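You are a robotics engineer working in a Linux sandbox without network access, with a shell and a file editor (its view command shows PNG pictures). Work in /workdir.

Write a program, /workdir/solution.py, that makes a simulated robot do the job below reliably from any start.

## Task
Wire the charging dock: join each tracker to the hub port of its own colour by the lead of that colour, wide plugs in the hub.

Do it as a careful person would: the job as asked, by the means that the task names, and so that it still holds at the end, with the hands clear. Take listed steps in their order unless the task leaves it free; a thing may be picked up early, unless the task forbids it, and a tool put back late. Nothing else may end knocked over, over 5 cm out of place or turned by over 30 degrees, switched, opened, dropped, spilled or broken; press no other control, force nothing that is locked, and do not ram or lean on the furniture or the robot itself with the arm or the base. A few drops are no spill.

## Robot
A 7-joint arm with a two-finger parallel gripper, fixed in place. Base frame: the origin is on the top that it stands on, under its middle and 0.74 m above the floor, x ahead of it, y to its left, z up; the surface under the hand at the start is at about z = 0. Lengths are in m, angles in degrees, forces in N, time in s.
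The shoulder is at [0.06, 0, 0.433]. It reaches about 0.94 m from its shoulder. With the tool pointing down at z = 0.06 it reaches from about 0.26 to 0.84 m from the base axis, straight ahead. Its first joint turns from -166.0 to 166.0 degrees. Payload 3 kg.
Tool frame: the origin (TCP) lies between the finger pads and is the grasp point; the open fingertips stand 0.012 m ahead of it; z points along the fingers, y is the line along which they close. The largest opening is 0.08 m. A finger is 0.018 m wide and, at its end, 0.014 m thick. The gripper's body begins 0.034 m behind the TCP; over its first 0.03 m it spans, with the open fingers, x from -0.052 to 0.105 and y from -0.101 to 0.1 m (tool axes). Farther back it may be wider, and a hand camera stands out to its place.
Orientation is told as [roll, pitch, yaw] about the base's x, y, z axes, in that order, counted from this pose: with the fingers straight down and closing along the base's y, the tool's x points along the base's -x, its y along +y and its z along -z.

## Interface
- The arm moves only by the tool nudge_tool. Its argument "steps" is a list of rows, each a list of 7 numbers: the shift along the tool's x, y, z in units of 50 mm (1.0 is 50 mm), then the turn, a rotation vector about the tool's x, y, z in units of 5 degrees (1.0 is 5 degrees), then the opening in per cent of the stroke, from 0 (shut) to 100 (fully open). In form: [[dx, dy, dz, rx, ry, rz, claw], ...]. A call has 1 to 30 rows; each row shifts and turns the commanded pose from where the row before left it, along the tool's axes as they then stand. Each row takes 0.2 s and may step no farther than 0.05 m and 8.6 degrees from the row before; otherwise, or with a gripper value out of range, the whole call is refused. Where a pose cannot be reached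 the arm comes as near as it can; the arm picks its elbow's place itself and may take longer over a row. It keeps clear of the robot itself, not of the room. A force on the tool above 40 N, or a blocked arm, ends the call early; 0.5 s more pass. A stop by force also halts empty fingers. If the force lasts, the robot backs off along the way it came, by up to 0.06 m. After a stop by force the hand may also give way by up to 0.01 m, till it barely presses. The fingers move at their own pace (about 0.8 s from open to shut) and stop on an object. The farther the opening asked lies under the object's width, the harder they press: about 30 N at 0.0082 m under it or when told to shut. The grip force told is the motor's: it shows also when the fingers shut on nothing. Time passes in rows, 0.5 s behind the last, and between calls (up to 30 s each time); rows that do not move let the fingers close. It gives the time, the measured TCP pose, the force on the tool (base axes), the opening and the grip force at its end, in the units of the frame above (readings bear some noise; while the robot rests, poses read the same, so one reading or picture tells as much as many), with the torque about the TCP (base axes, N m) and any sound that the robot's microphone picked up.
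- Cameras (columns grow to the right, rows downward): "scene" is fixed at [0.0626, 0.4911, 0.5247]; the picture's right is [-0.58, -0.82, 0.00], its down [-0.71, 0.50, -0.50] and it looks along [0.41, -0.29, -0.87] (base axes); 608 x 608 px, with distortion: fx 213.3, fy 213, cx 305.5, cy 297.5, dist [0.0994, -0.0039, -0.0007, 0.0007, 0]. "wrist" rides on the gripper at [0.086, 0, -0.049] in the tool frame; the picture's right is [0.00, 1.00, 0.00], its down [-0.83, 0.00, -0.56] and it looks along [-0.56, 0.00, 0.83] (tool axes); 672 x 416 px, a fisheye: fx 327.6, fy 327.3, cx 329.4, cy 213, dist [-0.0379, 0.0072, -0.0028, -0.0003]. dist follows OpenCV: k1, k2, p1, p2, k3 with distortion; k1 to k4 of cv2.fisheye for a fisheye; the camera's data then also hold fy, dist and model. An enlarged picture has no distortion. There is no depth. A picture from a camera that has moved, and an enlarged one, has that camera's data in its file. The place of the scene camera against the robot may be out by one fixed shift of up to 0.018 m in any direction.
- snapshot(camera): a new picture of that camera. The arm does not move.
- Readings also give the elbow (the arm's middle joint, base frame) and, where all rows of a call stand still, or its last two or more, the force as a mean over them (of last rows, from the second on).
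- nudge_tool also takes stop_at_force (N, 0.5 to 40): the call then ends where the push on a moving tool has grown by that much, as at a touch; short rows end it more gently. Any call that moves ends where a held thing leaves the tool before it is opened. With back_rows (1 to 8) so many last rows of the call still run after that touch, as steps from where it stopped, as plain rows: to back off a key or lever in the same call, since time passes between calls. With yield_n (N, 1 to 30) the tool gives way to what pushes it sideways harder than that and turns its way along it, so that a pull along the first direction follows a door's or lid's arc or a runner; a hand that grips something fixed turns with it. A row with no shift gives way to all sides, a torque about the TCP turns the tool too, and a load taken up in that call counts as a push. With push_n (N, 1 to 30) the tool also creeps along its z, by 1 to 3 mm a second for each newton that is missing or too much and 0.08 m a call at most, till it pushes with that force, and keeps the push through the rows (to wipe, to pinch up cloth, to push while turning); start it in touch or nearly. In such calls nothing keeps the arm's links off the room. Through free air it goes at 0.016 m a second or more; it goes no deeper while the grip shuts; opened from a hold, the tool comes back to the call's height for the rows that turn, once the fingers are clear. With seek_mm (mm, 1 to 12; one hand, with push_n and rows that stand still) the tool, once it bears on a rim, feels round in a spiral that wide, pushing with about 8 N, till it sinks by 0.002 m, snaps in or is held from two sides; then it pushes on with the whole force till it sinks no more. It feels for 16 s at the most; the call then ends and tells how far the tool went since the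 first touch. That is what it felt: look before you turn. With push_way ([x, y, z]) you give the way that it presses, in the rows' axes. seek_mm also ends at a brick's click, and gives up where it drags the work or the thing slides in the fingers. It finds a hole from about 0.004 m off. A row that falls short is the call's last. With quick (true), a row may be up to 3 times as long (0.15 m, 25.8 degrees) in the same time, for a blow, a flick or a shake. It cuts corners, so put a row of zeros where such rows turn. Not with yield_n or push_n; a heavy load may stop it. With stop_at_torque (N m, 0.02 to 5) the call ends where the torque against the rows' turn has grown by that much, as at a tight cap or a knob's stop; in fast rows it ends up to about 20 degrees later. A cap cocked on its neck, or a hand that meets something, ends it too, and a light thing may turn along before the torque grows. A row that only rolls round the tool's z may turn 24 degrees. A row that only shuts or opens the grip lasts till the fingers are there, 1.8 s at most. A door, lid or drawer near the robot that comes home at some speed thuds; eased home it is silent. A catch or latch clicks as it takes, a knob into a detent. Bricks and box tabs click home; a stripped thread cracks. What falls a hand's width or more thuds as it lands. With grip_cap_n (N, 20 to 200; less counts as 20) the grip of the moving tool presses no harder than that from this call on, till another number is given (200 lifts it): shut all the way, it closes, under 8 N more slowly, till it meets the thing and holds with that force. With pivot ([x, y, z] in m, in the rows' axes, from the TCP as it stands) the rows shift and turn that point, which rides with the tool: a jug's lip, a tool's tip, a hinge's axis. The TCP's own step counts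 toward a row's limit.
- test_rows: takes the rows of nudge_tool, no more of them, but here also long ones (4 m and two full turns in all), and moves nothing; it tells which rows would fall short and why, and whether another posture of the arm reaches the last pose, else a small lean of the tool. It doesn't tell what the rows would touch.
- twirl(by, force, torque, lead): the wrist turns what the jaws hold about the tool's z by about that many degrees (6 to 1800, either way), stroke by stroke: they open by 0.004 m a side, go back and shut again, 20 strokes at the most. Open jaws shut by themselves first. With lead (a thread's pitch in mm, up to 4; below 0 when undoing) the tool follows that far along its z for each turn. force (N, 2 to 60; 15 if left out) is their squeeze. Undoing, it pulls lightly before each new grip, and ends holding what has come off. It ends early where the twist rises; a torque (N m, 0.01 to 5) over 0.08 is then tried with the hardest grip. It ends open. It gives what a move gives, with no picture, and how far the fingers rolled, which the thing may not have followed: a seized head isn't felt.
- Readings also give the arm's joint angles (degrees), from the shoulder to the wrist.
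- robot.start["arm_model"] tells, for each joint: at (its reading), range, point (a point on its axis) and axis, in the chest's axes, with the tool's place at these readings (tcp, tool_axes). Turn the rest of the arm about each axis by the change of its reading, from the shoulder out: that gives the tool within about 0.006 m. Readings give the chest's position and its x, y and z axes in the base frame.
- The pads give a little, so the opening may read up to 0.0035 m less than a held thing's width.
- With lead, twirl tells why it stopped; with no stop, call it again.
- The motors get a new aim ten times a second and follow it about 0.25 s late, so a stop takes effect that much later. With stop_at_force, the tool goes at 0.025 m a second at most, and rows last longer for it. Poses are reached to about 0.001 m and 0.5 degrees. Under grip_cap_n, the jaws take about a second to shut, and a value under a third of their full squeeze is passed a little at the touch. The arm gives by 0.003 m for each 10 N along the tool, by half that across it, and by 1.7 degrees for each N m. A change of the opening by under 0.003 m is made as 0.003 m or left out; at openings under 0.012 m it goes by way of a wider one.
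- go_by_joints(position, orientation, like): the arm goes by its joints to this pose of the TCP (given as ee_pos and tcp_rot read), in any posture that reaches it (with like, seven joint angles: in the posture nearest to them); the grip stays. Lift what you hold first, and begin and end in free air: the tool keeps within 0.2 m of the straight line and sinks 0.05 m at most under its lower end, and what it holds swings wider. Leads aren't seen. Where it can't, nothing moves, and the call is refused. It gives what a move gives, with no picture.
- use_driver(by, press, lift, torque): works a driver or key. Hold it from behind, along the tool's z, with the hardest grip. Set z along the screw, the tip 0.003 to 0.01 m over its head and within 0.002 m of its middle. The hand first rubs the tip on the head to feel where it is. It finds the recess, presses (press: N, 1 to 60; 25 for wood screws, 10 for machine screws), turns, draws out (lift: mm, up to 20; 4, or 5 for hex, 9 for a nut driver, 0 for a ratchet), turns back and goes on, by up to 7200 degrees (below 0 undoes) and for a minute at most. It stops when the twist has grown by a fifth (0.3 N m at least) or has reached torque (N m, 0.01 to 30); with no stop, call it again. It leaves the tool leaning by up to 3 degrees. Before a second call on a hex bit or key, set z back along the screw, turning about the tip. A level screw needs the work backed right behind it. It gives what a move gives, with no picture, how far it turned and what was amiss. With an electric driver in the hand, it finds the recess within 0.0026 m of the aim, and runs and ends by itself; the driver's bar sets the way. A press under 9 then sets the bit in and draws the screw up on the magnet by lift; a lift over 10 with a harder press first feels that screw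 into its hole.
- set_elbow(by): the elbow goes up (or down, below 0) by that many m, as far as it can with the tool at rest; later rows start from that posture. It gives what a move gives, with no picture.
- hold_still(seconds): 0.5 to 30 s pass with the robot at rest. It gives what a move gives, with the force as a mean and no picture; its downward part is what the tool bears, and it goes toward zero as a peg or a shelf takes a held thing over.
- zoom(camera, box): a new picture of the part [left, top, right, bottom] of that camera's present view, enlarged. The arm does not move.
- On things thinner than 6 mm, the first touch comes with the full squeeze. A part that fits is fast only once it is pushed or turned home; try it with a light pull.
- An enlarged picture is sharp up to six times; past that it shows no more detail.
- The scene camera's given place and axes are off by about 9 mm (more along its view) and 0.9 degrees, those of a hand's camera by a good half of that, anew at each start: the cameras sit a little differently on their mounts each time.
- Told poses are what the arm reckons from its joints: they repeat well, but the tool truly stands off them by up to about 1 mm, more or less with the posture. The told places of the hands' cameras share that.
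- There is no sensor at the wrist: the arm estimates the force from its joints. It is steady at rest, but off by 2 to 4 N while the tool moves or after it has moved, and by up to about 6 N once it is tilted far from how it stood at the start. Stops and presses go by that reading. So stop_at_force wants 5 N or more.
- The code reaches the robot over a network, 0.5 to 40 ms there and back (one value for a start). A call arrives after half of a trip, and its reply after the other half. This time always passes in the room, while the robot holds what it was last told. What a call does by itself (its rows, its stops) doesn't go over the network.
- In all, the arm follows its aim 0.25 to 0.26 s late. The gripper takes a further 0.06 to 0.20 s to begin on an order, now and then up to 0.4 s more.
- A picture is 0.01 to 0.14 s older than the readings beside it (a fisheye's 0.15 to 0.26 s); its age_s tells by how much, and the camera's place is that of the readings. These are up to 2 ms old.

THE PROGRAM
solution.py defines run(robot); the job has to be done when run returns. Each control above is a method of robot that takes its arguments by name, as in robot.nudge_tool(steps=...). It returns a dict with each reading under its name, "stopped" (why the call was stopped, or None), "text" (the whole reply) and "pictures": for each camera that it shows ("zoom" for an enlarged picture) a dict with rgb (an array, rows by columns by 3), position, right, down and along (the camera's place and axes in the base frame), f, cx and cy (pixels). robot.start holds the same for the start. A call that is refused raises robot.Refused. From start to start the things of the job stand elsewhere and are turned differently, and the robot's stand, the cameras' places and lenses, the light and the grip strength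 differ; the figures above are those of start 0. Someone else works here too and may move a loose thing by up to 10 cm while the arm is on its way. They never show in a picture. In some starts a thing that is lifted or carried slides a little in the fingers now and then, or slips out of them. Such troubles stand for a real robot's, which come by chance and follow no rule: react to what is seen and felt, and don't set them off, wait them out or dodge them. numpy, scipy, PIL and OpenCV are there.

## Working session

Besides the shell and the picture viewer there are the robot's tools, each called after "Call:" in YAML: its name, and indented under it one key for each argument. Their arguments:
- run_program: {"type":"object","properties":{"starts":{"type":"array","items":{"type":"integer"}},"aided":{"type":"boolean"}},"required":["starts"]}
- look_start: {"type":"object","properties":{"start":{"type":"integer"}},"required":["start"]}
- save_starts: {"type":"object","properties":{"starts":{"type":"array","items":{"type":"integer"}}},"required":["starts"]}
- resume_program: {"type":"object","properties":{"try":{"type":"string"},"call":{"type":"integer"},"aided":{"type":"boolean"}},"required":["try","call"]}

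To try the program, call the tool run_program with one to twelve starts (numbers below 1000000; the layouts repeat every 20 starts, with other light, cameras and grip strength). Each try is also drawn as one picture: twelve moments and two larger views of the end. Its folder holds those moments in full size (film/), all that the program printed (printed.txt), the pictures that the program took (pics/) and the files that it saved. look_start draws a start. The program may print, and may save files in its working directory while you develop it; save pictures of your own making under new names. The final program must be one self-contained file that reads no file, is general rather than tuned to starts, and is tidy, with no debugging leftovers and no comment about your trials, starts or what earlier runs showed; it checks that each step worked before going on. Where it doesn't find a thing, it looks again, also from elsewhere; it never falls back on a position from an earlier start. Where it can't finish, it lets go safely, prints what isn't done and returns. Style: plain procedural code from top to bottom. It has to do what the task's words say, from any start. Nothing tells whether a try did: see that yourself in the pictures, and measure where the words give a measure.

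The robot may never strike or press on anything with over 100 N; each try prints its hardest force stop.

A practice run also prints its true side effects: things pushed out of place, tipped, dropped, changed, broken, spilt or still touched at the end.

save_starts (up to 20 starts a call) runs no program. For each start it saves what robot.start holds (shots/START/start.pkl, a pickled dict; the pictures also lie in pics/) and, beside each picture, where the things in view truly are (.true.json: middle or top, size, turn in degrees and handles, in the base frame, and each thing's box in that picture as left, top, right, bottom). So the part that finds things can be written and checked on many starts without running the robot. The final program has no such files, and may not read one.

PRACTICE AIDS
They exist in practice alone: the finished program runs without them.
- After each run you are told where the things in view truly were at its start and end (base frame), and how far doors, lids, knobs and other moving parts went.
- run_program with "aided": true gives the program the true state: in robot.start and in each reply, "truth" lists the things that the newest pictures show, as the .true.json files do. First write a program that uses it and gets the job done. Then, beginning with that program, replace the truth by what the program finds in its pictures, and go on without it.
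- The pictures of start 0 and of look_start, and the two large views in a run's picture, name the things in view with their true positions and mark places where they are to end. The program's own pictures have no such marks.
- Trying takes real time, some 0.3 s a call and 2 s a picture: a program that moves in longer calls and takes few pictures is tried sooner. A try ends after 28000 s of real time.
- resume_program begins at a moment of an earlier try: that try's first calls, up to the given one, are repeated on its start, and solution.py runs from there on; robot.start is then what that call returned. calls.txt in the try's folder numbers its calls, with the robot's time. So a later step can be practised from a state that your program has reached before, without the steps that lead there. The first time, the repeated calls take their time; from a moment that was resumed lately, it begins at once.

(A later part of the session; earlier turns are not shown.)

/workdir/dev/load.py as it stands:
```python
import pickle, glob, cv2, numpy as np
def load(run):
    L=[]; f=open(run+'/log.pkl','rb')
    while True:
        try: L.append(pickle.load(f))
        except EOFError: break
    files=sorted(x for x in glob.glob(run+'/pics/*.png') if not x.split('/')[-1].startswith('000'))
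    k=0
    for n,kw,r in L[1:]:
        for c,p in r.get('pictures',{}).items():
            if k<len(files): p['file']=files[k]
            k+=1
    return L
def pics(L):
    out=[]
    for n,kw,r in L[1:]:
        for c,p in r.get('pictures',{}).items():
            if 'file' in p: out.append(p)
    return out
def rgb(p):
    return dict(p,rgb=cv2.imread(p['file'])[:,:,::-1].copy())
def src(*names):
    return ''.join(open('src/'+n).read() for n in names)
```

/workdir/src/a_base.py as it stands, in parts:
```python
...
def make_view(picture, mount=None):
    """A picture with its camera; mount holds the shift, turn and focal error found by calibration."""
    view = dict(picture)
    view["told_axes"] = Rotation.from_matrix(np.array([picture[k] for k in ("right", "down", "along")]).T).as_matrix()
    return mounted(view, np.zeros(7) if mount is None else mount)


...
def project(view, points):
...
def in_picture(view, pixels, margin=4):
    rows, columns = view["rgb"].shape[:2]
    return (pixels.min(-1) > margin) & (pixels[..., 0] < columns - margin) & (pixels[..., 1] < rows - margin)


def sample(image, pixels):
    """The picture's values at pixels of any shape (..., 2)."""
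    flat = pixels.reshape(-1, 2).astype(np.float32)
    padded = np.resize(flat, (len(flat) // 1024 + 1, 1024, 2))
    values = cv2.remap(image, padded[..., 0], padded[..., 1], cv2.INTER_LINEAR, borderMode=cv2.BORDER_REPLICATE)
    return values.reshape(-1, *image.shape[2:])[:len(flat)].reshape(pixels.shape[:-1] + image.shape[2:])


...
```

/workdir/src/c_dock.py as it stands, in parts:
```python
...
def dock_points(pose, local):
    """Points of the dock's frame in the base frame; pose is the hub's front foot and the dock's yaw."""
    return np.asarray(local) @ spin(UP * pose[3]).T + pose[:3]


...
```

```bash
cd /workdir; sed -e 's/array//g' runs/011_start4/trace.txt | cut -c1-210 | head -120
```

```text
  #1 3.0 [0.4164, 0.2537, 0.2609] [0.0, 34.0, 59.7] F [0.2, -2.1, -0.3] w 0.08 0.1 [34, 15, 6, 125, -13, 74, -12]  
  #2 snapshot {'camera': 'wrist'}
{'middle': ([0.37406858, 0.25074483, 0.0562    ]), 'yaw': np.float64(-0.0025558998623941742), 'order': ['green', 'red', 'yellow', 'white', 'blue']}
  #3 4.8 [0.451, 0.342, 0.1244] [0.3, 45.9, 50.0] F [-0.4, 0.6, 0.2] w 0.08 0.0 [38, 50, 6, 90, -9, 86, -2]  
  #4 zoom {'camera': 'wrist', 'box': [160, 0, 500, 340]}
  #5 7.2 [0.3722, 0.2757, 0.1712] [-0.1, 14.2, 89.7] F [2.4, -0.4, 0.3] w 0.08 0.1 [32, 14, 11, 145, -24, 33, -26]  
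  #6 zoom {'camera': 'wrist', 'box': [160, 0, 500, 340]}
  #7 9.7 [0.2965, 0.3481, 0.1147] [0.2, 51.0, 130.0] F [1.2, 0.0, -0.3] w 0.08 0.1 [60, 34, 10, 128, -54, 66, -15]  
  #8 zoom {'camera': 'wrist', 'box': [160, 0, 500, 340]}
  #9 11.7 [0.321, 0.3864, 0.0917] [0.0, 61.2, 89.7] F [-0.5, -0.2, -0.3] w 0.08 0.1 [59, 55, 8, 93, -26, 93, -9]  
  #10 zoom {'camera': 'wrist', 'box': [130, 0, 530, 400]}
  #11 13.3 [0.4376, 0.3823, 0.0915] [0.0, 61.2, 89.7] F [-1.0, 1.2, 0.0] w 0.08 0.0 [54, 63, 3, 77, -31, 97, -20]  
  #12 zoom {'camera': 'wrist', 'box': [130, 0, 530, 400]}
calibration [ -0.87   3.93  -3.45 -10.12   7.88  -1.31  13.04] [3.7563e+02 2.7062e+02 2.3000e-01 1.0100e+00] 0.28 [48, 60, 58, 180, 179]
  #13 16.5 [0.5648, 0.3923, 0.0864] [0.2, 58.2, 90.1] F [-0.6, 0.8, -1.2] w 0.08 0.1 [51, 90, -4, 26, -32, 110, -39]  
  #14 zoom {'camera': 'wrist', 'box': [150, 0, 510, 360]}
  #15 19.6 [0.1751, 0.3933, 0.087] [-0.4, 58.1, 89.8] F [0.4, 0.1, -0.5] w 0.08 0.1 [68, 49, 10, 105, -17, 85, 0]  
  #16 zoom {'camera': 'wrist', 'box': [150, 0, 510, 360]}
rims [0.78 0.82 0.82 0.82 0.82 0.17]
calibration [ -1.05   3.91  -3.58 -10.06   8.58  -0.67  13.34] [3.7566e+02 2.7058e+02 2.5000e-01 4.4000e-01] 0.28 [49, 60, 57, 204, 203, 48, 40]
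discs [-0.118, 0.118, -0.262, 0.19, -0.19] [[0.0, 0.0, 0.0, 1.0, 0.14], [1.0, 0.0, 0.0, 0.0, 0.14], [0.0, 0.0, 1.0, 0.0, 0.14], [0.0, 1.0, 0.0, 0.0, 0.14], [0.0, 0.0, 0.0, 0.0, 0.14]]
{'pose': ([3.75660531e-01, 2.70581808e-01, 2.48434152e-04, 4.38372869e-04]), 'way': ([ 4.38372855e-04, -9.99999904e-01,  0.00000000e+00]), 'along': ([9.99999904e-01, 4.38372855e-04, 0.00000000e+00]), 'ports': {
  #17 23.5 [0.5255, 0.4203, 0.1758] [-0.2, 30.1, 89.9] F [0.8, 0.6, -1.3] w 0.08 0.0 [46, 46, 2, 87, -23, 72, -30]  
  #18 zoom {'camera': 'wrist', 'box': [122, 0, 538, 416]}
  #19 25.8 [0.2245, 0.4193, 0.175] [-0.3, 30.1, 90.0] F [2.0, 1.3, -0.9] w 0.08 0.0 [59, 25, 12, 125, -16, 61, -6]  
  #20 zoom {'camera': 'wrist', 'box': [122, 0, 538, 416]}
===== blue narrow
  #21 27.4 [0.2101, 0.3655, 0.0945] [-0.1, 30.0, 94.1] F [0.4, -0.4, -0.3] w 0.08 0.0 [60, 31, 10, 133, -24, 47, -3]  
  #22 zoom {'camera': 'wrist', 'box': [180, 20, 480, 320]}
[0.214 0.317 0.005] [ 0.06975647 -0.99756405  0.        ] 90 [0.0, 0.009]
  #23 28.7 [0.213, 0.3196, 0.0283] [-0.2, 25.2, 94.0] F [1.3, -0.2, -1.0] w 0.0241 0.3 [61, 38, 4, 139, -31, 29, 1]  
  #24 29.8 [0.2135, 0.3201, 0.0165] [-0.2, 25.2, 94.0] F [1.5, 1.0, 0.0] w 0.0241 0.0 [62, 40, 3, 138, -32, 28, 2]  
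  #25 30.8 [0.2134, 0.3201, 0.0165] [-0.2, 25.1, 94.0] F [1.8, 0.7, 0.2] w 0.0114 41.7 [62, 40, 3, 138, -32, 28, 2]  
  #26 32.7 [0.257, 0.344, 0.0821] [-0.2, 24.9, 90.0] F [-0.4, -0.4, -0.4] w 0.0114 42.0 [55, 31, 6, 136, -25, 38, -5]  
  #27 zoom {'camera': 'wrist', 'box': [230, 190, 430, 390]}
(([0.257, 0.341, 0.07 ]), ([ 6.123234e-17, -1.000000e+00,  0.000000e+00]), 90, [0.065, 0.075])
  #28 34.8 [0.2571, 0.2982, 0.0467] [-0.2, 24.9, 90.0] F [1.1, -0.9, -0.9] w 0.0114 42.6 [55, 34, 2, 141, -31, 30, -3]  
  #29 zoom {'camera': 'wrist', 'box': [230, 190, 430, 390]}
(([0.257, 0.295, 0.035]), ([ 6.123234e-17, -1.000000e+00,  0.000000e+00]), 90, [0.03, 0.039]) target [0.2577 0.2945 0.0462]
  #30 36.5 [0.2572, 0.293, 0.0463] [-0.2, 24.9, 90.1] F [0.7, 0.4, -1.2] w 0.0114 42.3 [55, 34, 2, 142, -31, 29, -2]  stopped in row 4: the force on the tool changed by as much as was asked; the commanded pose 
depth 1.5
  #31 38.9 [0.2572, 0.2927, 0.0465] [-0.2, 24.4, 90.1] F [-2.1, 6.5, -3.0] w 0.0114 41.9 [55, 34, 2, 142, -31, 28, -2]  
depth 1.8 
  #32 41.2 [0.2572, 0.2927, 0.0465] [-0.2, 24.4, 90.1] F [-2.1, 6.6, -2.8] w 0.0114 41.6 [55, 34, 2, 142, -31, 28, -2]  
depth 1.8 
  #33 43.5 [0.2572, 0.2926, 0.0465] [-0.2, 24.4, 90.1] F [-1.9, 6.4, -2.7] w 0.0114 42.3 [55, 34, 2, 142, -31, 28, -2]  
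depth 1.9 
  #34 45.8 [0.2572, 0.2926, 0.0465] [-0.2, 24.4, 90.1] F [-1.8, 6.6, -3.0] w 0.0114 41.9 [55, 34, 2, 142, -31, 28, -2]  
depth 1.9 
  #35 48.1 [0.2569, 0.2925, 0.0465] [-0.2, 24.4, 90.1] F [-1.8, 6.4, -3.4] w 0.0114 42.4 [55, 34, 2, 142, -31, 28, -2]  
depth 2.0 
  #36 50.5 [0.2572, 0.2923, 0.0465] [-0.2, 24.4, 90.1] F [-1.9, 6.9, -3.4] w 0.0114 42.2 [55, 34, 2, 142, -32, 28, -2]  
depth 2.2 
  #37 52.8 [0.2568, 0.2921, 0.0465] [-0.2, 24.4, 90.1] F [-1.8, 6.6, -2.8] w 0.0114 42.4 [55, 34, 2, 142, -32, 28, -2]  
depth 2.4 
  #38 zoom {'camera': 'wrist', 'box': [230, 190, 430, 390]}
(([0.257, 0.289, 0.034]), ([ 6.123234e-17, -1.000000e+00,  0.000000e+00]), 89, [0.03, 0.039])
  #39 53.5 [0.2568, 0.2922, 0.0463] [-0.2, 24.9, 90.1] F [1.8, -1.5, -3.0] w 0.0114 42.0 [55, 34, 2, 142, -31, 29, -2]  
  #40 54.7 [0.2564, 0.293, 0.0472] [-0.2, 24.9, 90.1] F [1.1, -0.3, -1.1] w 0.0153 0.0 [55, 34, 2, 142, -31, 29, -2]  
  #41 56.2 [0.2567, 0.2951, 0.0671] [-0.2, 24.9, 90.1] F [0.9, 0.2, -1.5] w 0.0153 0.0 [54, 30, 4, 143, -30, 32, -4]  
  #42 57.5 [0.2573, 0.2925, 0.1072] [-0.2, 24.8, 90.1] F [0.5, -0.5, -1.7] w 0.0153 0.0 [52, 23, 6, 146, -27, 36, -7]  
  #43 zoom {'camera': 'wrist', 'box': [180, 116, 480, 416]}
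(([0.257, 0.289, 0.034]), ([ 6.123234e-17, -1.000000e+00,  0.000000e+00]), 90, [0.03, 0.039])
===== blue wide
  #44 58.9 [0.2782, 0.3703, 0.0943] [0.1, 30.2, 86.0] F [0.5, -1.3, -0.8] w 0.0153 0.1 [54, 34, 8, 126, -21, 50, -6]  
  #45 zoom {'camera': 'wrist', 'box': [180, 20, 480, 320]}
[0.275 0.321 0.005] [-0.06975647 -0.99756405  0.        ] 90 [0.0, 0.009]
  #46 60.2 [0.275, 0.3235, 0.0283] [0.2, 25.2, 86.0] F [-0.9, 0.3, 0.0] w 0.0283 0.1 [53, 40, 4, 133, -27, 33, -3]  
  #47 61.3 [0.275, 0.3237, 0.0177] [0.3, 25.2, 86.1] F [-0.7, -3.2, 2.2] w 0.0283 0.1 [53, 42, 4, 132, -28, 32, -2]  
  #48 62.5 [0.2743, 0.324, 0.0178] [0.5, 25.3, 86.3] F [-2.3, -3.0, 3.7] w 0.015 42.0 [53, 42, 4, 132, -28, 32, -3]  
  #49 65.2 [0.4337, 0.3454, 0.0826] [0.3, 25.0, 90.1] F [-0.4, 0.7, -1.4] w 0.015 42.1 [44, 40, 2, 116, -26, 46, -22]  
  #50 zoom {'camera': 'wrist', 'box': [230, 190, 430, 390]}
(([0.434, 0.342, 0.07 ]), ([ 6.123234e-17, -1.000000e+00,  0.000000e+00]), 90, [0.065, 0.074])
  #51 67.3 [0.4333, 0.3002, 0.0478] [0.2, 25.0, 90.1] F [-0.5, 0.6, -1.3] w 0.015 42.3 [43, 42, 0, 121, -29, 38, -21]  
  #52 zoom {'camera': 'wrist', 'box': [230, 190, 430, 390]}
(([0.433, 0.297, 0.035]), ([ 6.123234e-17, -1.000000e+00,  0.000000e+00]), 90, [0.03, 0.04]) target [0.4336 0.2961 0.0475]
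  #53 68.7 [0.4333, 0.2941, 0.0476] [0.3, 24.6, 90.2] F [-0.4, 6.2, -5.6] w 0.015 41.9 [42, 42, -1, 122, -30, 37, -21]  
depth 2.0
  #54 71.0 [0.433, 0.2933, 0.0475] [0.3, 24.7, 90.1] F [-0.7, 4.2, -3.1] w 0.015 41.9 [42, 42, -1, 122, -30, 37, -21]  
depth 2.8 
  #55 71.9 [0.433, 0.2912, 0.048] [0.2, 24.4, 90.3] F [-0.1, 10.1, -5.5] w 0.015 42.0 [42, 41, -1, 123, -30, 37, -21]  
depth 4.9 
  #56 72.9 [0.433, 0.2882, 0.0478] [0.2, 24.3, 90.3] F [-0.4, 9.9, -5.4] w 0.015 42.2 [42, 41, -1, 123, -30, 36, -21] snap 
depth 7.9 snap
  #57 zoom {'camera': 'wrist', 'box': [230, 190, 430, 390]}
(([0.433, 0.285, 0.035]), ([ 6.123234e-17, -1.000000e+00,  0.000000e+00]), 88, [0.029, 0.04])
  #58 73.6 [0.4331, 0.2877, 0.0476] [0.3, 25.0, 90.1] F [1.2, -1.1, -4.5] w 0.015 42.0 [42, 41, -1, 123, -30, 37, -21]  
  #59 74.8 [0.4327, 0.2895, 0.0487] [0.2, 25.0, 90.1] F [0.7, -0.6, -1.3] w 0.019 0.0 [42, 41, -1, 123, -30, 37, -21]  
  #60 76.3 [0.4331, 0.2915, 0.068] [0.2, 25.0, 90.1] F [-0.6, 1.0, -2.0] w 0.019 0.0 [42, 38, 0, 124, -29, 39, -22]  
  #61 77.5 [0.4333, 0.2882, 0.1084] [0.2, 24.9, 90.1] F [0.4, -0.3, -1.6] w 0.019 0.0 [41, 32, 1, 127, -28, 42, -24]  
  #62 zoom {'camera': 'wrist', 'box': [180, 116, 480, 416]}
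(([0.433, 0.285, 0.034]), ([ 6.123234e-17, -1.000000e+00,  0.000000e+00]), 89, [0.029, 0.039])
  #63 79.2 [0.526, 0.4207, 0.175] [0.2, 30.0, 89.9] F [-1.5, -2.0, -0.8] w 0.019 0.0 [45, 46, 3, 86, -23, 72, -30]  
  #64 zoom {'camera': 'wrist', 'box': [122, 0, 538, 416]}
  #65 81.6 [0.2256, 0.4208, 0.1754] [0.1, 30.0, 89.8] F [0.5, 0.4, -3.0] w 0.019 0.0 [58, 25, 13, 124, -16, 61, -6]  
  #66 zoom {'camera': 'wrist', 'box': [122, 0, 538, 416]}
===== white narrow
  #67 83.3 [0.092, 0.3641, 0.0958] [0.1, 30.3, 70.9] F [1.0, -0.4, -1.0] w 0.019 0.0 [64, 30, 16, 138, -4, 43, 14]  
  #68 zoom {'camera': 'wrist', 'box': [180, 20, 480, 320]}
[0.076 0.317 0.005] [-0.32556815 -0.94551858  0.        ] 90 [0.0, 0.009]
  #69 84.7 [0.0768, 0.32, 0.0293] [0.2, 25.4, 70.9] F [0.4, 0.8, -0.5] w 0.0241 0.1 [68, 37, 12, 145, -9, 24, 18]  
  #70 85.8 [0.077, 0.3202, 0.0178] [0.1, 25.4, 70.9] F [-0.2, 0.7, -0.8] w 0.0241 0.0 [68, 40, 12, 144, -10, 23, 18]  
  #71 87.3 [0.077, 0.3203, 0.0178] [0.1, 25.4, 70.9] F [-0.3, 0.6, -1.0] w 0.0114 42.2 [68, 40, 12, 144, -10, 23, 18]  
  #72 89.6 [0.1856, 0.345, 0.0839] [0.2, 25.2, 90.1] F [-0.1, 0.5, -1.3] w 0.0114 42.0 [61, 29, 9, 141, -21, 36, 0]  
  #73 zoom {'camera': 'wrist', 'box': [230, 190, 430, 390]}
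(([0.185, 0.342, 0.071]), ([ 6.123234e-17, -1.000000e+00,  0.000000e+00]), 90, [0.066, 0.075])
  #74 91.8 [0.1856, 0.2985, 0.0492] [0.2, 25.2, 90.1] F [0.5, 0.5, -1.9] w 0.0114 42.4 [62, 33, 4, 146, -27, 28, 3]  
  #75 zoom {'camera': 'wrist', 'box': [230, 190, 430, 390]}
(([0.186, 0.295, 0.036]), ([ 6.123234e-17, -1.000000e+00,  0.000000e+00]), 90, [0.031, 0.041]) target [0.1857 0.2945 0.0475]
  #76 93.3 [0.1855, 0.2956, 0.0494] [0.0, 25.0, 90.0] F [1.3, 1.1, -1.4] w 0.0114 42.5 [62, 32, 4, 146, -27, 27, 3]  stopped in row 4: the force on the tool changed by as much as was asked; the commanded pose n
depth -1.1
  #77 95.7 [0.1854, 0.2932, 0.0486] [-0.1, 24.6, 90.0] F [-1.3, 8.8, 2.7] w 0.0114 41.9 [62, 32, 4, 147, -28, 26, 4]  
depth 1.3 
  #78 98.0 [0.1854, 0.2931, 0.0486] [-0.1, 24.6, 90.0] F [-1.1, 8.5, 2.4] w 0.0114 41.6 [62, 32, 4, 147, -28, 26, 4]  
depth 1.4 
  #79 100.3 [0.1852, 0.2929, 0.0486] [0.0, 24.7, 90.0] F [-3.9, 8.3, 2.7] w 0.0114 42.2 [62, 32, 4, 147, -28, 26, 4]  
depth 1.6 
  #80 102.6 [0.1852, 0.2927, 0.0485] [-0.1, 24.7, 90.0] F [0.2, 6.4, 3.6] w 0.0114 42.4 [62, 32, 4, 147, -28, 26, 4]  
depth 1.8 
  #81 104.9 [0.1853, 0.2924, 0.0482] [0.0, 24.8, 90.0] F [-2.2, 6.7, 4.8] w 0.0114 41.8 [62, 32, 4, 147, -28, 26, 4]  
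```

View /workdir/runs/011_start4/film.png

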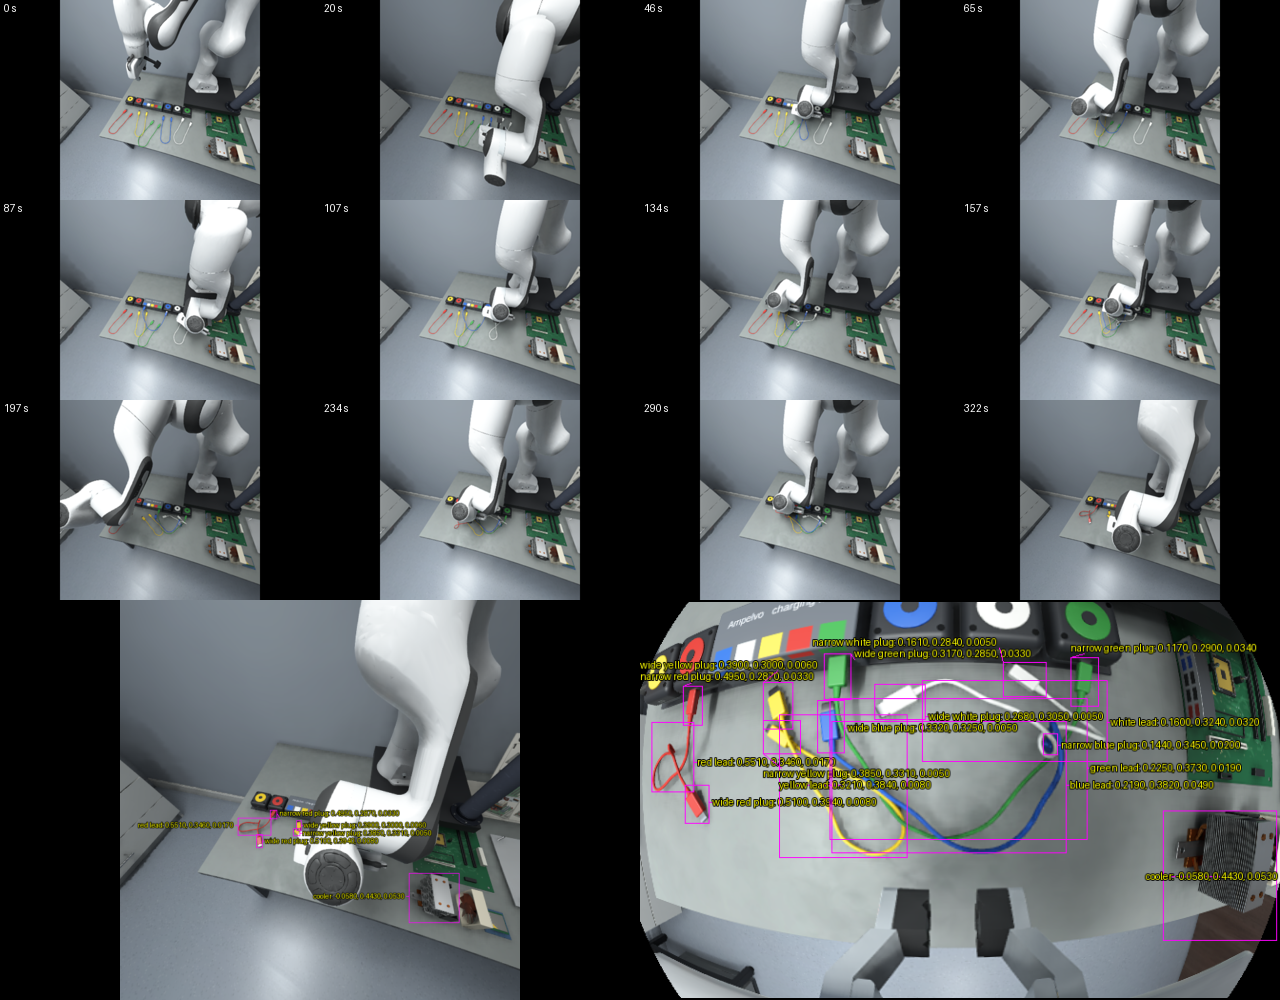

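```bash
cd /workdir && cat > dev/cv.py <<'E'
import sys,re
# compact trace view: run, section pattern
txt=open(sys.argv[1]+'/trace.txt').read().split('===== ')
for sec in txt[1:]:
    if not any(sec.startswith(p) for p in sys.argv[2:]): continue
    for l in sec.split('\n'):
        if ' zoom ' in l or 'snapshot' in l: continue
        m=re.match(r'\s+#(\d+) ([\d.]+) \[(.*?)\] \[(.*?)\] F \[(.*?)\] w ([\d.]+) ([\d.]+) \[(.*?)\](.*)',l)
        if m:
            p=' '.join('%.1f'%(float(x)*1000) for x in m[3].split(','))
            print('#'+m[1],p,'|',m[4].replace(',',''),'|F',m[5].replace(',',''),'|w%.1f'%(float(m[6])*1000),m[9].strip()[:70])
        else: print(re.sub(r'array|np.float64|\s+(?=\s)','',l)[:170])
E
grep -m1 -o 'stopped in row.*' runs/011_start4/trace.txt; python3 dev/cv.py runs/011_start4 'white wide' 'green wide' 'red wide'
```

```text
stopped in row 4: the force on the tool changed by as much as was asked; the commanded pose now lies on the row's line, as far along as the tool got
white wide
#90 161.0 339.4 94.2 | 0.1 30.4 57.2 |F 0.3 0.1 -1.7 |w15.3 
[0.134 0.298 0.005] [-0.54463904 -0.83867057 0. ] 90 [0.0, 0.009]
#92 135.5 300.8 28.0 | 0.2 25.5 57.3 |F 0.2 -0.7 -0.8 |w28.3 
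#93 135.4 301.7 22.3 | 0.0 25.4 57.2 |F 2.4 0.6 1.4 |w28.3 stopped in row 3: the force on the tool changed by as much as was aske
#94 135.8 300.7 22.8 | 0.0 25.1 57.1 |F 0.6 0.5 -0.3 |w14.6 
#95 404.8 342.8 88.0 | -0.1 24.9 89.5 |F 0.2 0.8 -2.4 |w14.6 
(([0.405, 0.34 , 0.07 ]), ([ 6.123234e-17, -1.000000e+00, 0.000000e+00]), 90, [0.065, 0.075])
#97 404.9 300.6 52.3 | -0.1 24.9 89.5 |F 0.9 0.9 -0.9 |w14.6 
(([0.405, 0.298, 0.035]), ([ 6.123234e-17, -1.000000e+00, 0.000000e+00]), 90, [0.03, 0.039]) target [0.4046 0.2961 0.0525]
#99 404.7 294.6 53.0 | -0.2 24.6 89.5 |F 0.5 4.3 -1.9 |w14.6 
depth 1.5
#100 404.4 293.6 53.3 | -0.1 24.6 89.5 |F -0.9 4.5 0.4 |w14.6 
depth 2.5 
#101 404.4 292.0 53.4 | -0.2 24.4 89.6 |F -2.3 7.6 0.2 |w14.6 
depth 4.1 
#102 404.2 290.7 54.6 | -0.2 24.0 89.7 |F -1.3 12.9 -2.3 |w14.6 
depth 5.4 
#103 404.6 283.8 54.4 | -0.2 24.5 89.5 |F -0.1 2.2 -1.0 |w0.0 stopped in row 2: the force on the tool passed its limit at 40 N (the 
depth 12.3 
(([0.404, 0.289, 0.033]), ([ 0.0348995 , -0.99939083, 0. ]), 92, [0.028, 0.039])
#105 404.2 284.5 54.4 | -0.2 24.6 89.5 |F 0.7 0.4 -0.6 |w0.0 
#106 404.2 284.5 54.3 | -0.2 24.6 89.5 |F 0.6 0.5 -0.6 |w19.0 
#107 404.4 286.7 74.6 | -0.2 24.5 89.5 |F -0.2 -0.9 -2.1 |w19.0 
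#108 404.7 284.0 114.0 | -0.2 24.5 89.5 |F -0.3 -0.7 -1.9 |w19.0 
(([0.404, 0.289, 0.033]), ([ 0.0348995 , -0.99939083, 0. ]), 92, [0.028, 0.039])
#110 525.2 420.3 174.3 | 0.1 30.0 90.1 |F 1.3 -0.2 -0.5 |w19.0 
#112 225.0 419.4 174.0 | 0.0 30.0 90.1 |F -0.7 0.9 -2.0 |w19.0 

green wide
#114 366.8 417.4 93.7 | 0.1 29.8 65.1 |F 1.0 1.6 -0.4 |w19.0 
[0.347 0.373 0.005] [-0.42261826 -0.90630779 0. ] 90 [0.0, 0.009]
#116 348.2 375.5 27.9 | 0.0 25.0 65.1 |F 0.3 -0.1 0.0 |w27.9 
#117 348.1 375.9 16.1 | 0.0 25.0 65.1 |F -0.1 -0.2 -1.6 |w27.9 
#118 348.0 375.9 16.0 | 0.0 25.0 65.1 |F -0.2 0.0 -1.6 |w15.0 
#119 317.1 346.2 80.4 | 0.3 25.1 89.9 |F 0.3 0.9 -1.0 |w15.0 
(([0.317, 0.343, 0.069]), ([-1.8369702e-16, -1.0000000e+00, 0.0000000e+00]), 90, [0.065, 0.074])
#121 316.9 300.1 45.0 | 0.2 25.1 89.9 |F 0.2 1.2 0.1 |w15.0 
(([0.317, 0.297, 0.034]), ([-1.8369702e-16, -1.0000000e+00, 0.0000000e+00]), 90, [0.029, 0.038]) target [0.3176 0.2961 0.0457]
#123 317.0 296.7 45.4 | 0.2 25.1 89.9 |F 1.1 0.5 -1.2 |w15.0 stopped in row 4: the force on the tool changed by as much as was aske
depth -0.6
#124 317.4 292.6 45.6 | 0.2 24.8 90.0 |F -0.9 6.3 -2.8 |w15.0 
depth 3.5 
#125 317.0 291.0 45.7 | 0.2 24.5 90.0 |F -2.5 10.6 -3.3 |w15.0 
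depth 5.1 
#126 317.3 287.4 45.8 | 0.1 24.5 90.0 |F -1.3 10.4 -4.6 |w15.0 snap
depth 8.7 snap
(([0.317, 0.285, 0.034]), ([ 6.123234e-17, -1.000000e+00, 0.000000e+00]), 89, [0.03, 0.039])
#128 317.4 287.5 45.5 | 0.1 25.2 89.9 |F 0.7 -0.3 -0.7 |w15.0 
#129 316.7 288.7 46.5 | 0.1 25.2 89.9 |F 0.3 1.0 -1.2 |w19.0 
#130 317.0 290.5 66.4 | 0.1 25.2 90.0 |F 0.4 0.7 -1.4 |w19.0 
#131 317.6 286.9 106.1 | 0.0 25.0 90.0 |F 0.9 1.1 -2.0 |w19.0 
(([0.317, 0.285, 0.034]), ([-1.8369702e-16, -1.0000000e+00, 0.0000000e+00]), 90, [0.029, 0.039])

red wide
#181 570.6 380.0 93.8 | -0.2 30.2 95.0 |F -1.2 0.8 -1.2 |w15.3 
[0.576 0.33 0.005] [ 0.08715574 -0.9961947 0. ] 90 [0.0, 0.009]
#183 575.4 333.7 28.6 | -0.2 25.2 95.0 |F 0.1 -1.1 -0.2 |w28.3 
#184 575.0 333.1 16.5 | -0.1 25.2 95.0 |F -0.5 0.8 -0.4 |w28.3 
#185 575.0 333.1 16.7 | -0.1 25.2 95.0 |F -0.2 1.0 -0.3 |w15.0 
#186 345.8 346.2 81.3 | -0.1 25.0 89.8 |F 1.3 0.3 -1.3 |w15.0 
(([0.346, 0.344, 0.069]), ([-1.8369702e-16, -1.0000000e+00, 0.0000000e+00]), 90, [0.064, 0.074])
#188 346.3 301.5 47.7 | 0.0 24.9 89.8 |F 1.9 3.7 2.0 |w15.0 
(([0.346, 0.299, 0.036]), ([-1.8369702e-16, -1.0000000e+00, 0.0000000e+00]), 90, [0.031, 0.04]) target [0.3466 0.2961 0.0464]
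#190 346.5 300.4 48.6 | 0.1 25.0 90.1 |F -0.1 0.0 3.9 |w15.0 stopped in row 4: the force on the tool changed by as much as was aske
depth -4.3
#191 346.5 298.6 49.0 | 0.0 24.1 89.6 |F -0.4 15.6 7.2 |w15.0 
depth -2.5 
#192 346.4 298.2 49.0 | 0.1 24.1 89.6 |F -2.0 15.9 9.0 |w15.0 
depth -2.1 
#193 346.4 298.1 49.0 | 0.2 24.2 89.7 |F -0.9 14.3 8.7 |w15.0 
depth -2.0 
#194 346.7 298.3 49.2 | 0.2 24.2 89.7 |F -0.7 14.1 8.4 |w15.0 
depth -2.2 
#195 346.4 298.0 49.4 | 0.1 24.2 89.7 |F 0.9 13.3 8.9 |w15.0 
depth -1.9 
#196 346.4 297.9 49.3 | 0.2 24.2 89.7 |F 0.4 12.8 10.1 |w15.0 
depth -1.8 
#197 346.3 297.6 49.1 | 0.2 24.2 89.7 |F 0.1 13.3 10.0 |w15.0 
depth -1.5 
(([0.346, 0.295, 0.037]), ([-1.8369702e-16, -1.0000000e+00, 0.0000000e+00]), 89, [0.032, 0.042])
#199 346.3 298.0 49.2 | 0.3 25.1 90.1 |F 0.0 -0.7 7.3 |w15.0 
#200 346.3 298.1 49.5 | 0.4 25.1 90.1 |F 0.0 0.2 -0.3 |w19.0 
#201 345.8 300.1 67.4 | -0.2 24.9 89.9 |F 1.7 -0.1 -2.5 |w19.0 
#202 346.0 297.1 107.3 | -0.2 24.9 89.9 |F -0.2 1.1 0.1 |w19.0 
(([0.367, 0.296, 0.007]), ([-0.5591929 , -0.82903757, 0. ]), 79, [-0.002, 0.015])
#204 524.3 419.7 172.0 | -0.2 30.2 90.1 |F -0.4 1.4 -0.7 |w19.0 
#206 224.6 420.3 171.8 | -0.2 30.2 90.1 |F 0.1 0.0 -0.9 |w19.0 
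```

```bash
cd /workdir && python3 dev/cv.py runs/011_start5 'blue wide' 'red wide' 'yellow wide' | grep -v '^depth'; grep -h -o 'stopped in row.*' runs/011_start*/trace.txt | sed 's/row [0-9]*//' | sort | uniq -c
```

```text
blue wide
#44 273.0 367.9 94.3 | 0.0 30.0 52.9 |F 1.3 -0.5 -0.6 |w15.3 
[0.244 0.328 0.005] [-0.60181502 -0.79863551 0. ] 90 [0.0, 0.009]
#46 245.7 329.6 28.2 | -0.2 25.1 52.8 |F 0.7 0.4 0.7 |w28.3 
#47 245.9 329.6 16.6 | -0.3 25.1 52.7 |F 0.3 -1.6 3.8 |w28.5 
#48 246.1 331.0 17.7 | -0.4 25.0 52.3 |F 0.5 0.5 1.6 |w15.7 
#49 431.9 346.4 82.6 | -0.5 25.1 89.6 |F 0.2 -1.2 0.7 |w15.6 
(([0.432, 0.343, 0.07 ]), ([-0.0348995 , -0.99939083, 0. ]), 90, [0.065, 0.074])
#51 431.9 300.6 47.5 | -0.5 25.1 89.6 |F 0.6 0.0 0.3 |w15.5 
(([0.432, 0.297, 0.035]), ([-0.01745241, -0.9998477 , 0. ]), 90, [0.03, 0.04]) target [0.4323 0.2968 0.0471]
#53 431.7 296.7 47.5 | -0.5 24.7 89.8 |F 1.5 0.7 0.0 |w15.9 stopped in row 5: the force on the tool changed by as much as was aske
#54 432.1 296.7 47.9 | -0.2 24.5 89.9 |F 0.8 10.3 -0.6 |w15.7 
#55 432.3 296.8 48.1 | -0.2 24.5 90.0 |F 0.8 9.9 -1.0 |w15.6 
#56 433.1 294.3 47.7 | -0.5 24.7 90.2 |F 5.8 6.0 -2.8 |w15.3 
#57 433.1 294.2 47.9 | -0.5 24.3 90.2 |F 4.1 12.7 -2.0 |w15.3 
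#58 433.1 294.1 49.0 | -0.7 23.8 90.1 |F 5.1 21.3 -4.4 |w15.3 
#59 432.8 292.4 50.8 | -0.7 23.8 90.3 |F 2.4 23.1 -0.5 |w15.3 
#60 432.8 292.0 51.3 | -0.7 23.4 90.5 |F 4.3 32.6 -3.0 |w15.5 
(([0.433, 0.289, 0.038]), ([ 6.123234e-17, -1.000000e+00, 0.000000e+00]), 80, [0.029, 0.046])
#62 433.3 292.8 50.5 | -0.4 25.1 90.1 |F 3.8 0.5 -1.9 |w15.6 
#63 432.8 293.4 50.2 | -0.5 25.1 89.6 |F 1.7 -1.3 -0.9 |w19.0 
#64 432.6 295.2 70.2 | -0.5 25.1 89.6 |F 1.7 -0.8 -1.6 |w18.6 
#65 433.3 292.8 110.6 | -0.5 25.1 89.6 |F 0.7 0.1 -0.5 |w18.6 
(([0.431, 0.29 , 0.036]), ([ 0.08715574, -0.9961947 , 0. ]), 85, [0.029, 0.042])
#67 524.8 420.7 172.3 | 0.3 30.5 90.3 |F 0.2 -0.3 0.4 |w18.6 
#69 224.6 422.0 173.7 | 0.2 30.5 90.1 |F 1.4 0.2 0.2 |w18.6 

red wide
#190 577.9 376.7 94.2 | 0.3 29.8 99.0 |F 0.8 -1.5 -0.4 |w15.3 
[0.587 0.328 0.005] [ 0.15643447 -0.98768834 0. ] 90 [0.0, 0.009]
#192 585.6 331.8 27.9 | 0.2 25.0 99.0 |F 0.5 0.2 0.8 |w28.3 
#193 585.4 331.3 16.1 | 0.2 24.9 99.0 |F 2.1 -0.4 0.4 |w28.3 
#194 585.2 331.3 15.9 | -0.1 24.7 98.9 |F 1.9 -0.8 0.5 |w15.0 
#195 344.4 346.5 80.2 | 0.1 24.9 90.1 |F 0.7 0.3 -0.1 |w15.0 
(([0.344, 0.343, 0.069]), ([ 6.123234e-17, -1.000000e+00, 0.000000e+00]), 90, [0.064, 0.073])
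#197 344.2 302.8 47.6 | 0.4 24.8 90.1 |F -0.2 1.2 9.7 |w15.0 
(([0.344, 0.3 , 0.036]), ([ 6.123234e-17, -1.000000e+00, 0.000000e+00]), 90, [0.032, 0.041]) target [0.3453 0.2969 0.0453]
#199 344.5 303.1 47.8 | 0.4 24.4 89.9 |F 0.7 0.9 3.8 |w15.0 stopped in row 4: the force on the tool changed by as much as was aske
#200 344.9 302.1 47.9 | 0.1 23.6 89.3 |F -1.8 20.2 8.1 |w15.0 
#201 344.9 301.9 47.9 | 0.0 23.7 89.3 |F -0.2 18.6 7.8 |w15.0 
#202 345.0 301.7 47.9 | 0.1 23.7 89.3 |F -0.2 18.8 8.3 |w15.0 
#203 344.8 301.2 48.1 | 0.0 23.7 89.3 |F 0.2 18.7 8.2 |w15.0 
#204 344.7 300.8 48.3 | 0.1 23.8 89.4 |F -1.3 17.0 9.0 |w15.0 
#205 344.8 300.6 48.4 | 0.2 23.8 89.4 |F -1.2 17.0 9.4 |w15.0 
#206 344.7 300.3 48.3 | 0.2 23.9 89.5 |F 0.0 15.4 11.9 |w15.0 
(([0.345, 0.297, 0.037]), ([-0.01745241, -0.9998477 , 0. ]), 89, [0.032, 0.042])
#208 344.6 300.8 48.3 | 0.4 24.9 89.9 |F 1.2 -3.1 10.6 |w15.0 
#209 344.6 301.0 48.8 | 0.4 24.9 89.9 |F 1.1 -0.1 -0.3 |w19.0 
#210 344.3 303.3 65.2 | 0.0 24.6 89.9 |F 0.5 -1.9 -1.1 |w19.0 
#211 343.2 300.5 105.5 | 0.0 24.6 89.9 |F 1.1 0.1 -1.5 |w19.0 
(([0.365, 0.326, 0.011]), ([-0.7313537 , -0.68199836, 0. ]), 73, [-0.003, 0.024])
#213 524.7 421.1 173.7 | -0.1 30.0 89.9 |F 0.8 -0.9 1.0 |w19.0 
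#215 224.5 421.1 173.9 | 0.0 30.3 90.0 |F 1.6 -0.3 -0.4 |w19.0 

yellow wide
#217 484.8 416.9 94.3 | -0.3 30.4 58.0 |F 0.7 0.2 0.9 |w19.0 
[0.458 0.375 0.005] [-0.52991926 -0.8480481 0. ] 90 [0.0, 0.009]
#219 460.1 377.1 28.1 | -0.4 25.2 58.0 |F 0.5 0.0 1.0 |w27.9 
#220 460.9 378.0 19.6 | -0.3 25.1 58.0 |F 1.0 -1.0 2.4 |w28.1 stopped in row 3: the force on the tool changed by as much as was aske
#221 460.2 378.4 20.8 | -0.4 25.0 57.7 |F 2.0 0.0 2.8 |w15.1 
#222 373.6 347.0 84.8 | 0.7 25.2 90.3 |F 2.8 0.3 -0.3 |w15.0 
(([0.373, 0.335, 0.069]), ([-0.05233596, -0.99862953, 0. ]), 90, [0.064, 0.074])
#224 373.0 305.0 52.0 | 0.1 24.5 90.2 |F 0.1 7.3 2.8 |w14.8 
(([0.373, 0.293, 0.036]), ([-0.01745241, -0.9998477 , 0. ]), 92, [0.031, 0.042]) target [0.3743 0.2969 0.0502]
#226 373.0 304.9 50.6 | 0.1 24.7 89.9 |F 0.1 -0.5 -1.0 |w14.8 stopped in row 4: the force on the tool changed by as much as was aske
#227 372.9 304.2 53.7 | 0.2 23.3 90.6 |F -1.7 25.2 -1.0 |w14.8 
#228 372.8 304.1 53.9 | 0.3 23.6 90.5 |F -3.3 23.9 1.9 |w14.8 
#229 373.3 303.8 54.0 | 0.2 23.5 90.6 |F -2.0 24.9 2.1 |w15.0 
#230 373.4 303.8 54.0 | 0.2 23.5 90.6 |F -2.1 24.8 1.9 |w15.0 
#231 373.3 303.7 54.1 | 0.3 23.6 90.5 |F -3.4 23.5 2.4 |w14.8 
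#232 373.9 303.0 54.0 | 0.2 23.7 90.5 |F -1.5 21.9 2.9 |w15.0 
#233 374.9 298.6 53.2 | 0.0 24.2 90.2 |F 0.7 13.3 2.4 |w15.0 
(([0.375, 0.289, 0.036]), ([-1.8369702e-16, -1.0000000e+00, 0.0000000e+00]), 84, [0.029, 0.043])
#235 375.0 298.9 52.8 | 0.2 25.0 90.1 |F 2.8 -2.0 -1.2 |w15.0 
#236 374.3 299.5 52.8 | 0.2 25.0 90.1 |F 0.6 -1.5 -0.4 |w18.9 
#237 375.2 302.3 73.4 | 0.2 25.0 90.1 |F 1.2 -1.1 -1.4 |w18.9 
#238 375.3 298.6 113.0 | 0.2 25.0 90.1 |F 1.6 -0.2 -1.1 |w18.9 
(([0.375, 0.289, 0.036]), ([ 0.01745241, -0.9998477 , 0. ]), 86, [0.029, 0.042])

     27 stopped in : the force on the tool changed by as much as was asked; the commanded pose now lies on the row's line, as far along as the tool got
      4 stopped in : the force on the tool passed its limit at 40 N (the readings are from after the stop); the commanded pose is now the measured one
      2 stopped in : the force on the tool passed its limit at 42 N (the readings are from after the stop); the commanded pose is now the measured one
      1 stopped in : the force on the tool passed its limit at 51 N (the readings are from after the stop); the commanded pose is now the measured one
      1 stopped in : the held thing left the tool; the commanded pose is now the measured one
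```

```bash
cd /workdir && cat > dev/sv.py <<'E'
import sys; sys.path.insert(0,'dev')
from load import *
exec(src('a_base.py','b_arm.py','c_dock.py'))
# orthophotos of surveys: consecutive pairs of 416 zooms
def ortho(views,pose,mount,res=0.0007):
    X,Y=np.meshgrid(np.arange(0.32,-0.34,-res),np.arange(-0.02,0.26,res))
    P=dock_points(pose,np.stack([X,Y,0*X+0.008],-1)); out=np.zeros(X.shape+(3,),np.uint8); best=np.full(X.shape,9.)
    for v in views:
        v=make_view(v,mount); px=project(v,P); d=np.linalg.norm(P[...,:2]-v['centre'][:2],axis=-1)
        ok=in_picture(v,px)&(d<best); out[ok]=sample(v['rgb'],px)[ok]; best[ok]=d[ok]
    return out
if __name__=='__main__':
    import re
    cols=[]
    for run in sys.argv[1:]:
        l=[x for x in open(run+'/trace.txt') if x.startswith('calibration')][-1]
        mount,pose=[np.array(a.split(),float)/1000 for a in re.findall(r'\[(.*?)\]',l)[:2]]
        L=load(run); S=[r['pictures']['zoom'] for n,kw,r in L if n=='zoom' and kw['box']==[122,0,538,416]]
        cols.append(np.vstack([ortho([rgb(p) for p in S[i:i+2]],pose,mount) for i in range(0,min(len(S),8),2)]))
    cv2.imwrite('dev/a.png',np.hstack(cols)[:,:,::-1])
E
python3 dev/sv.py runs/011_start4 runs/011_start5
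```

```text
(no output)
```

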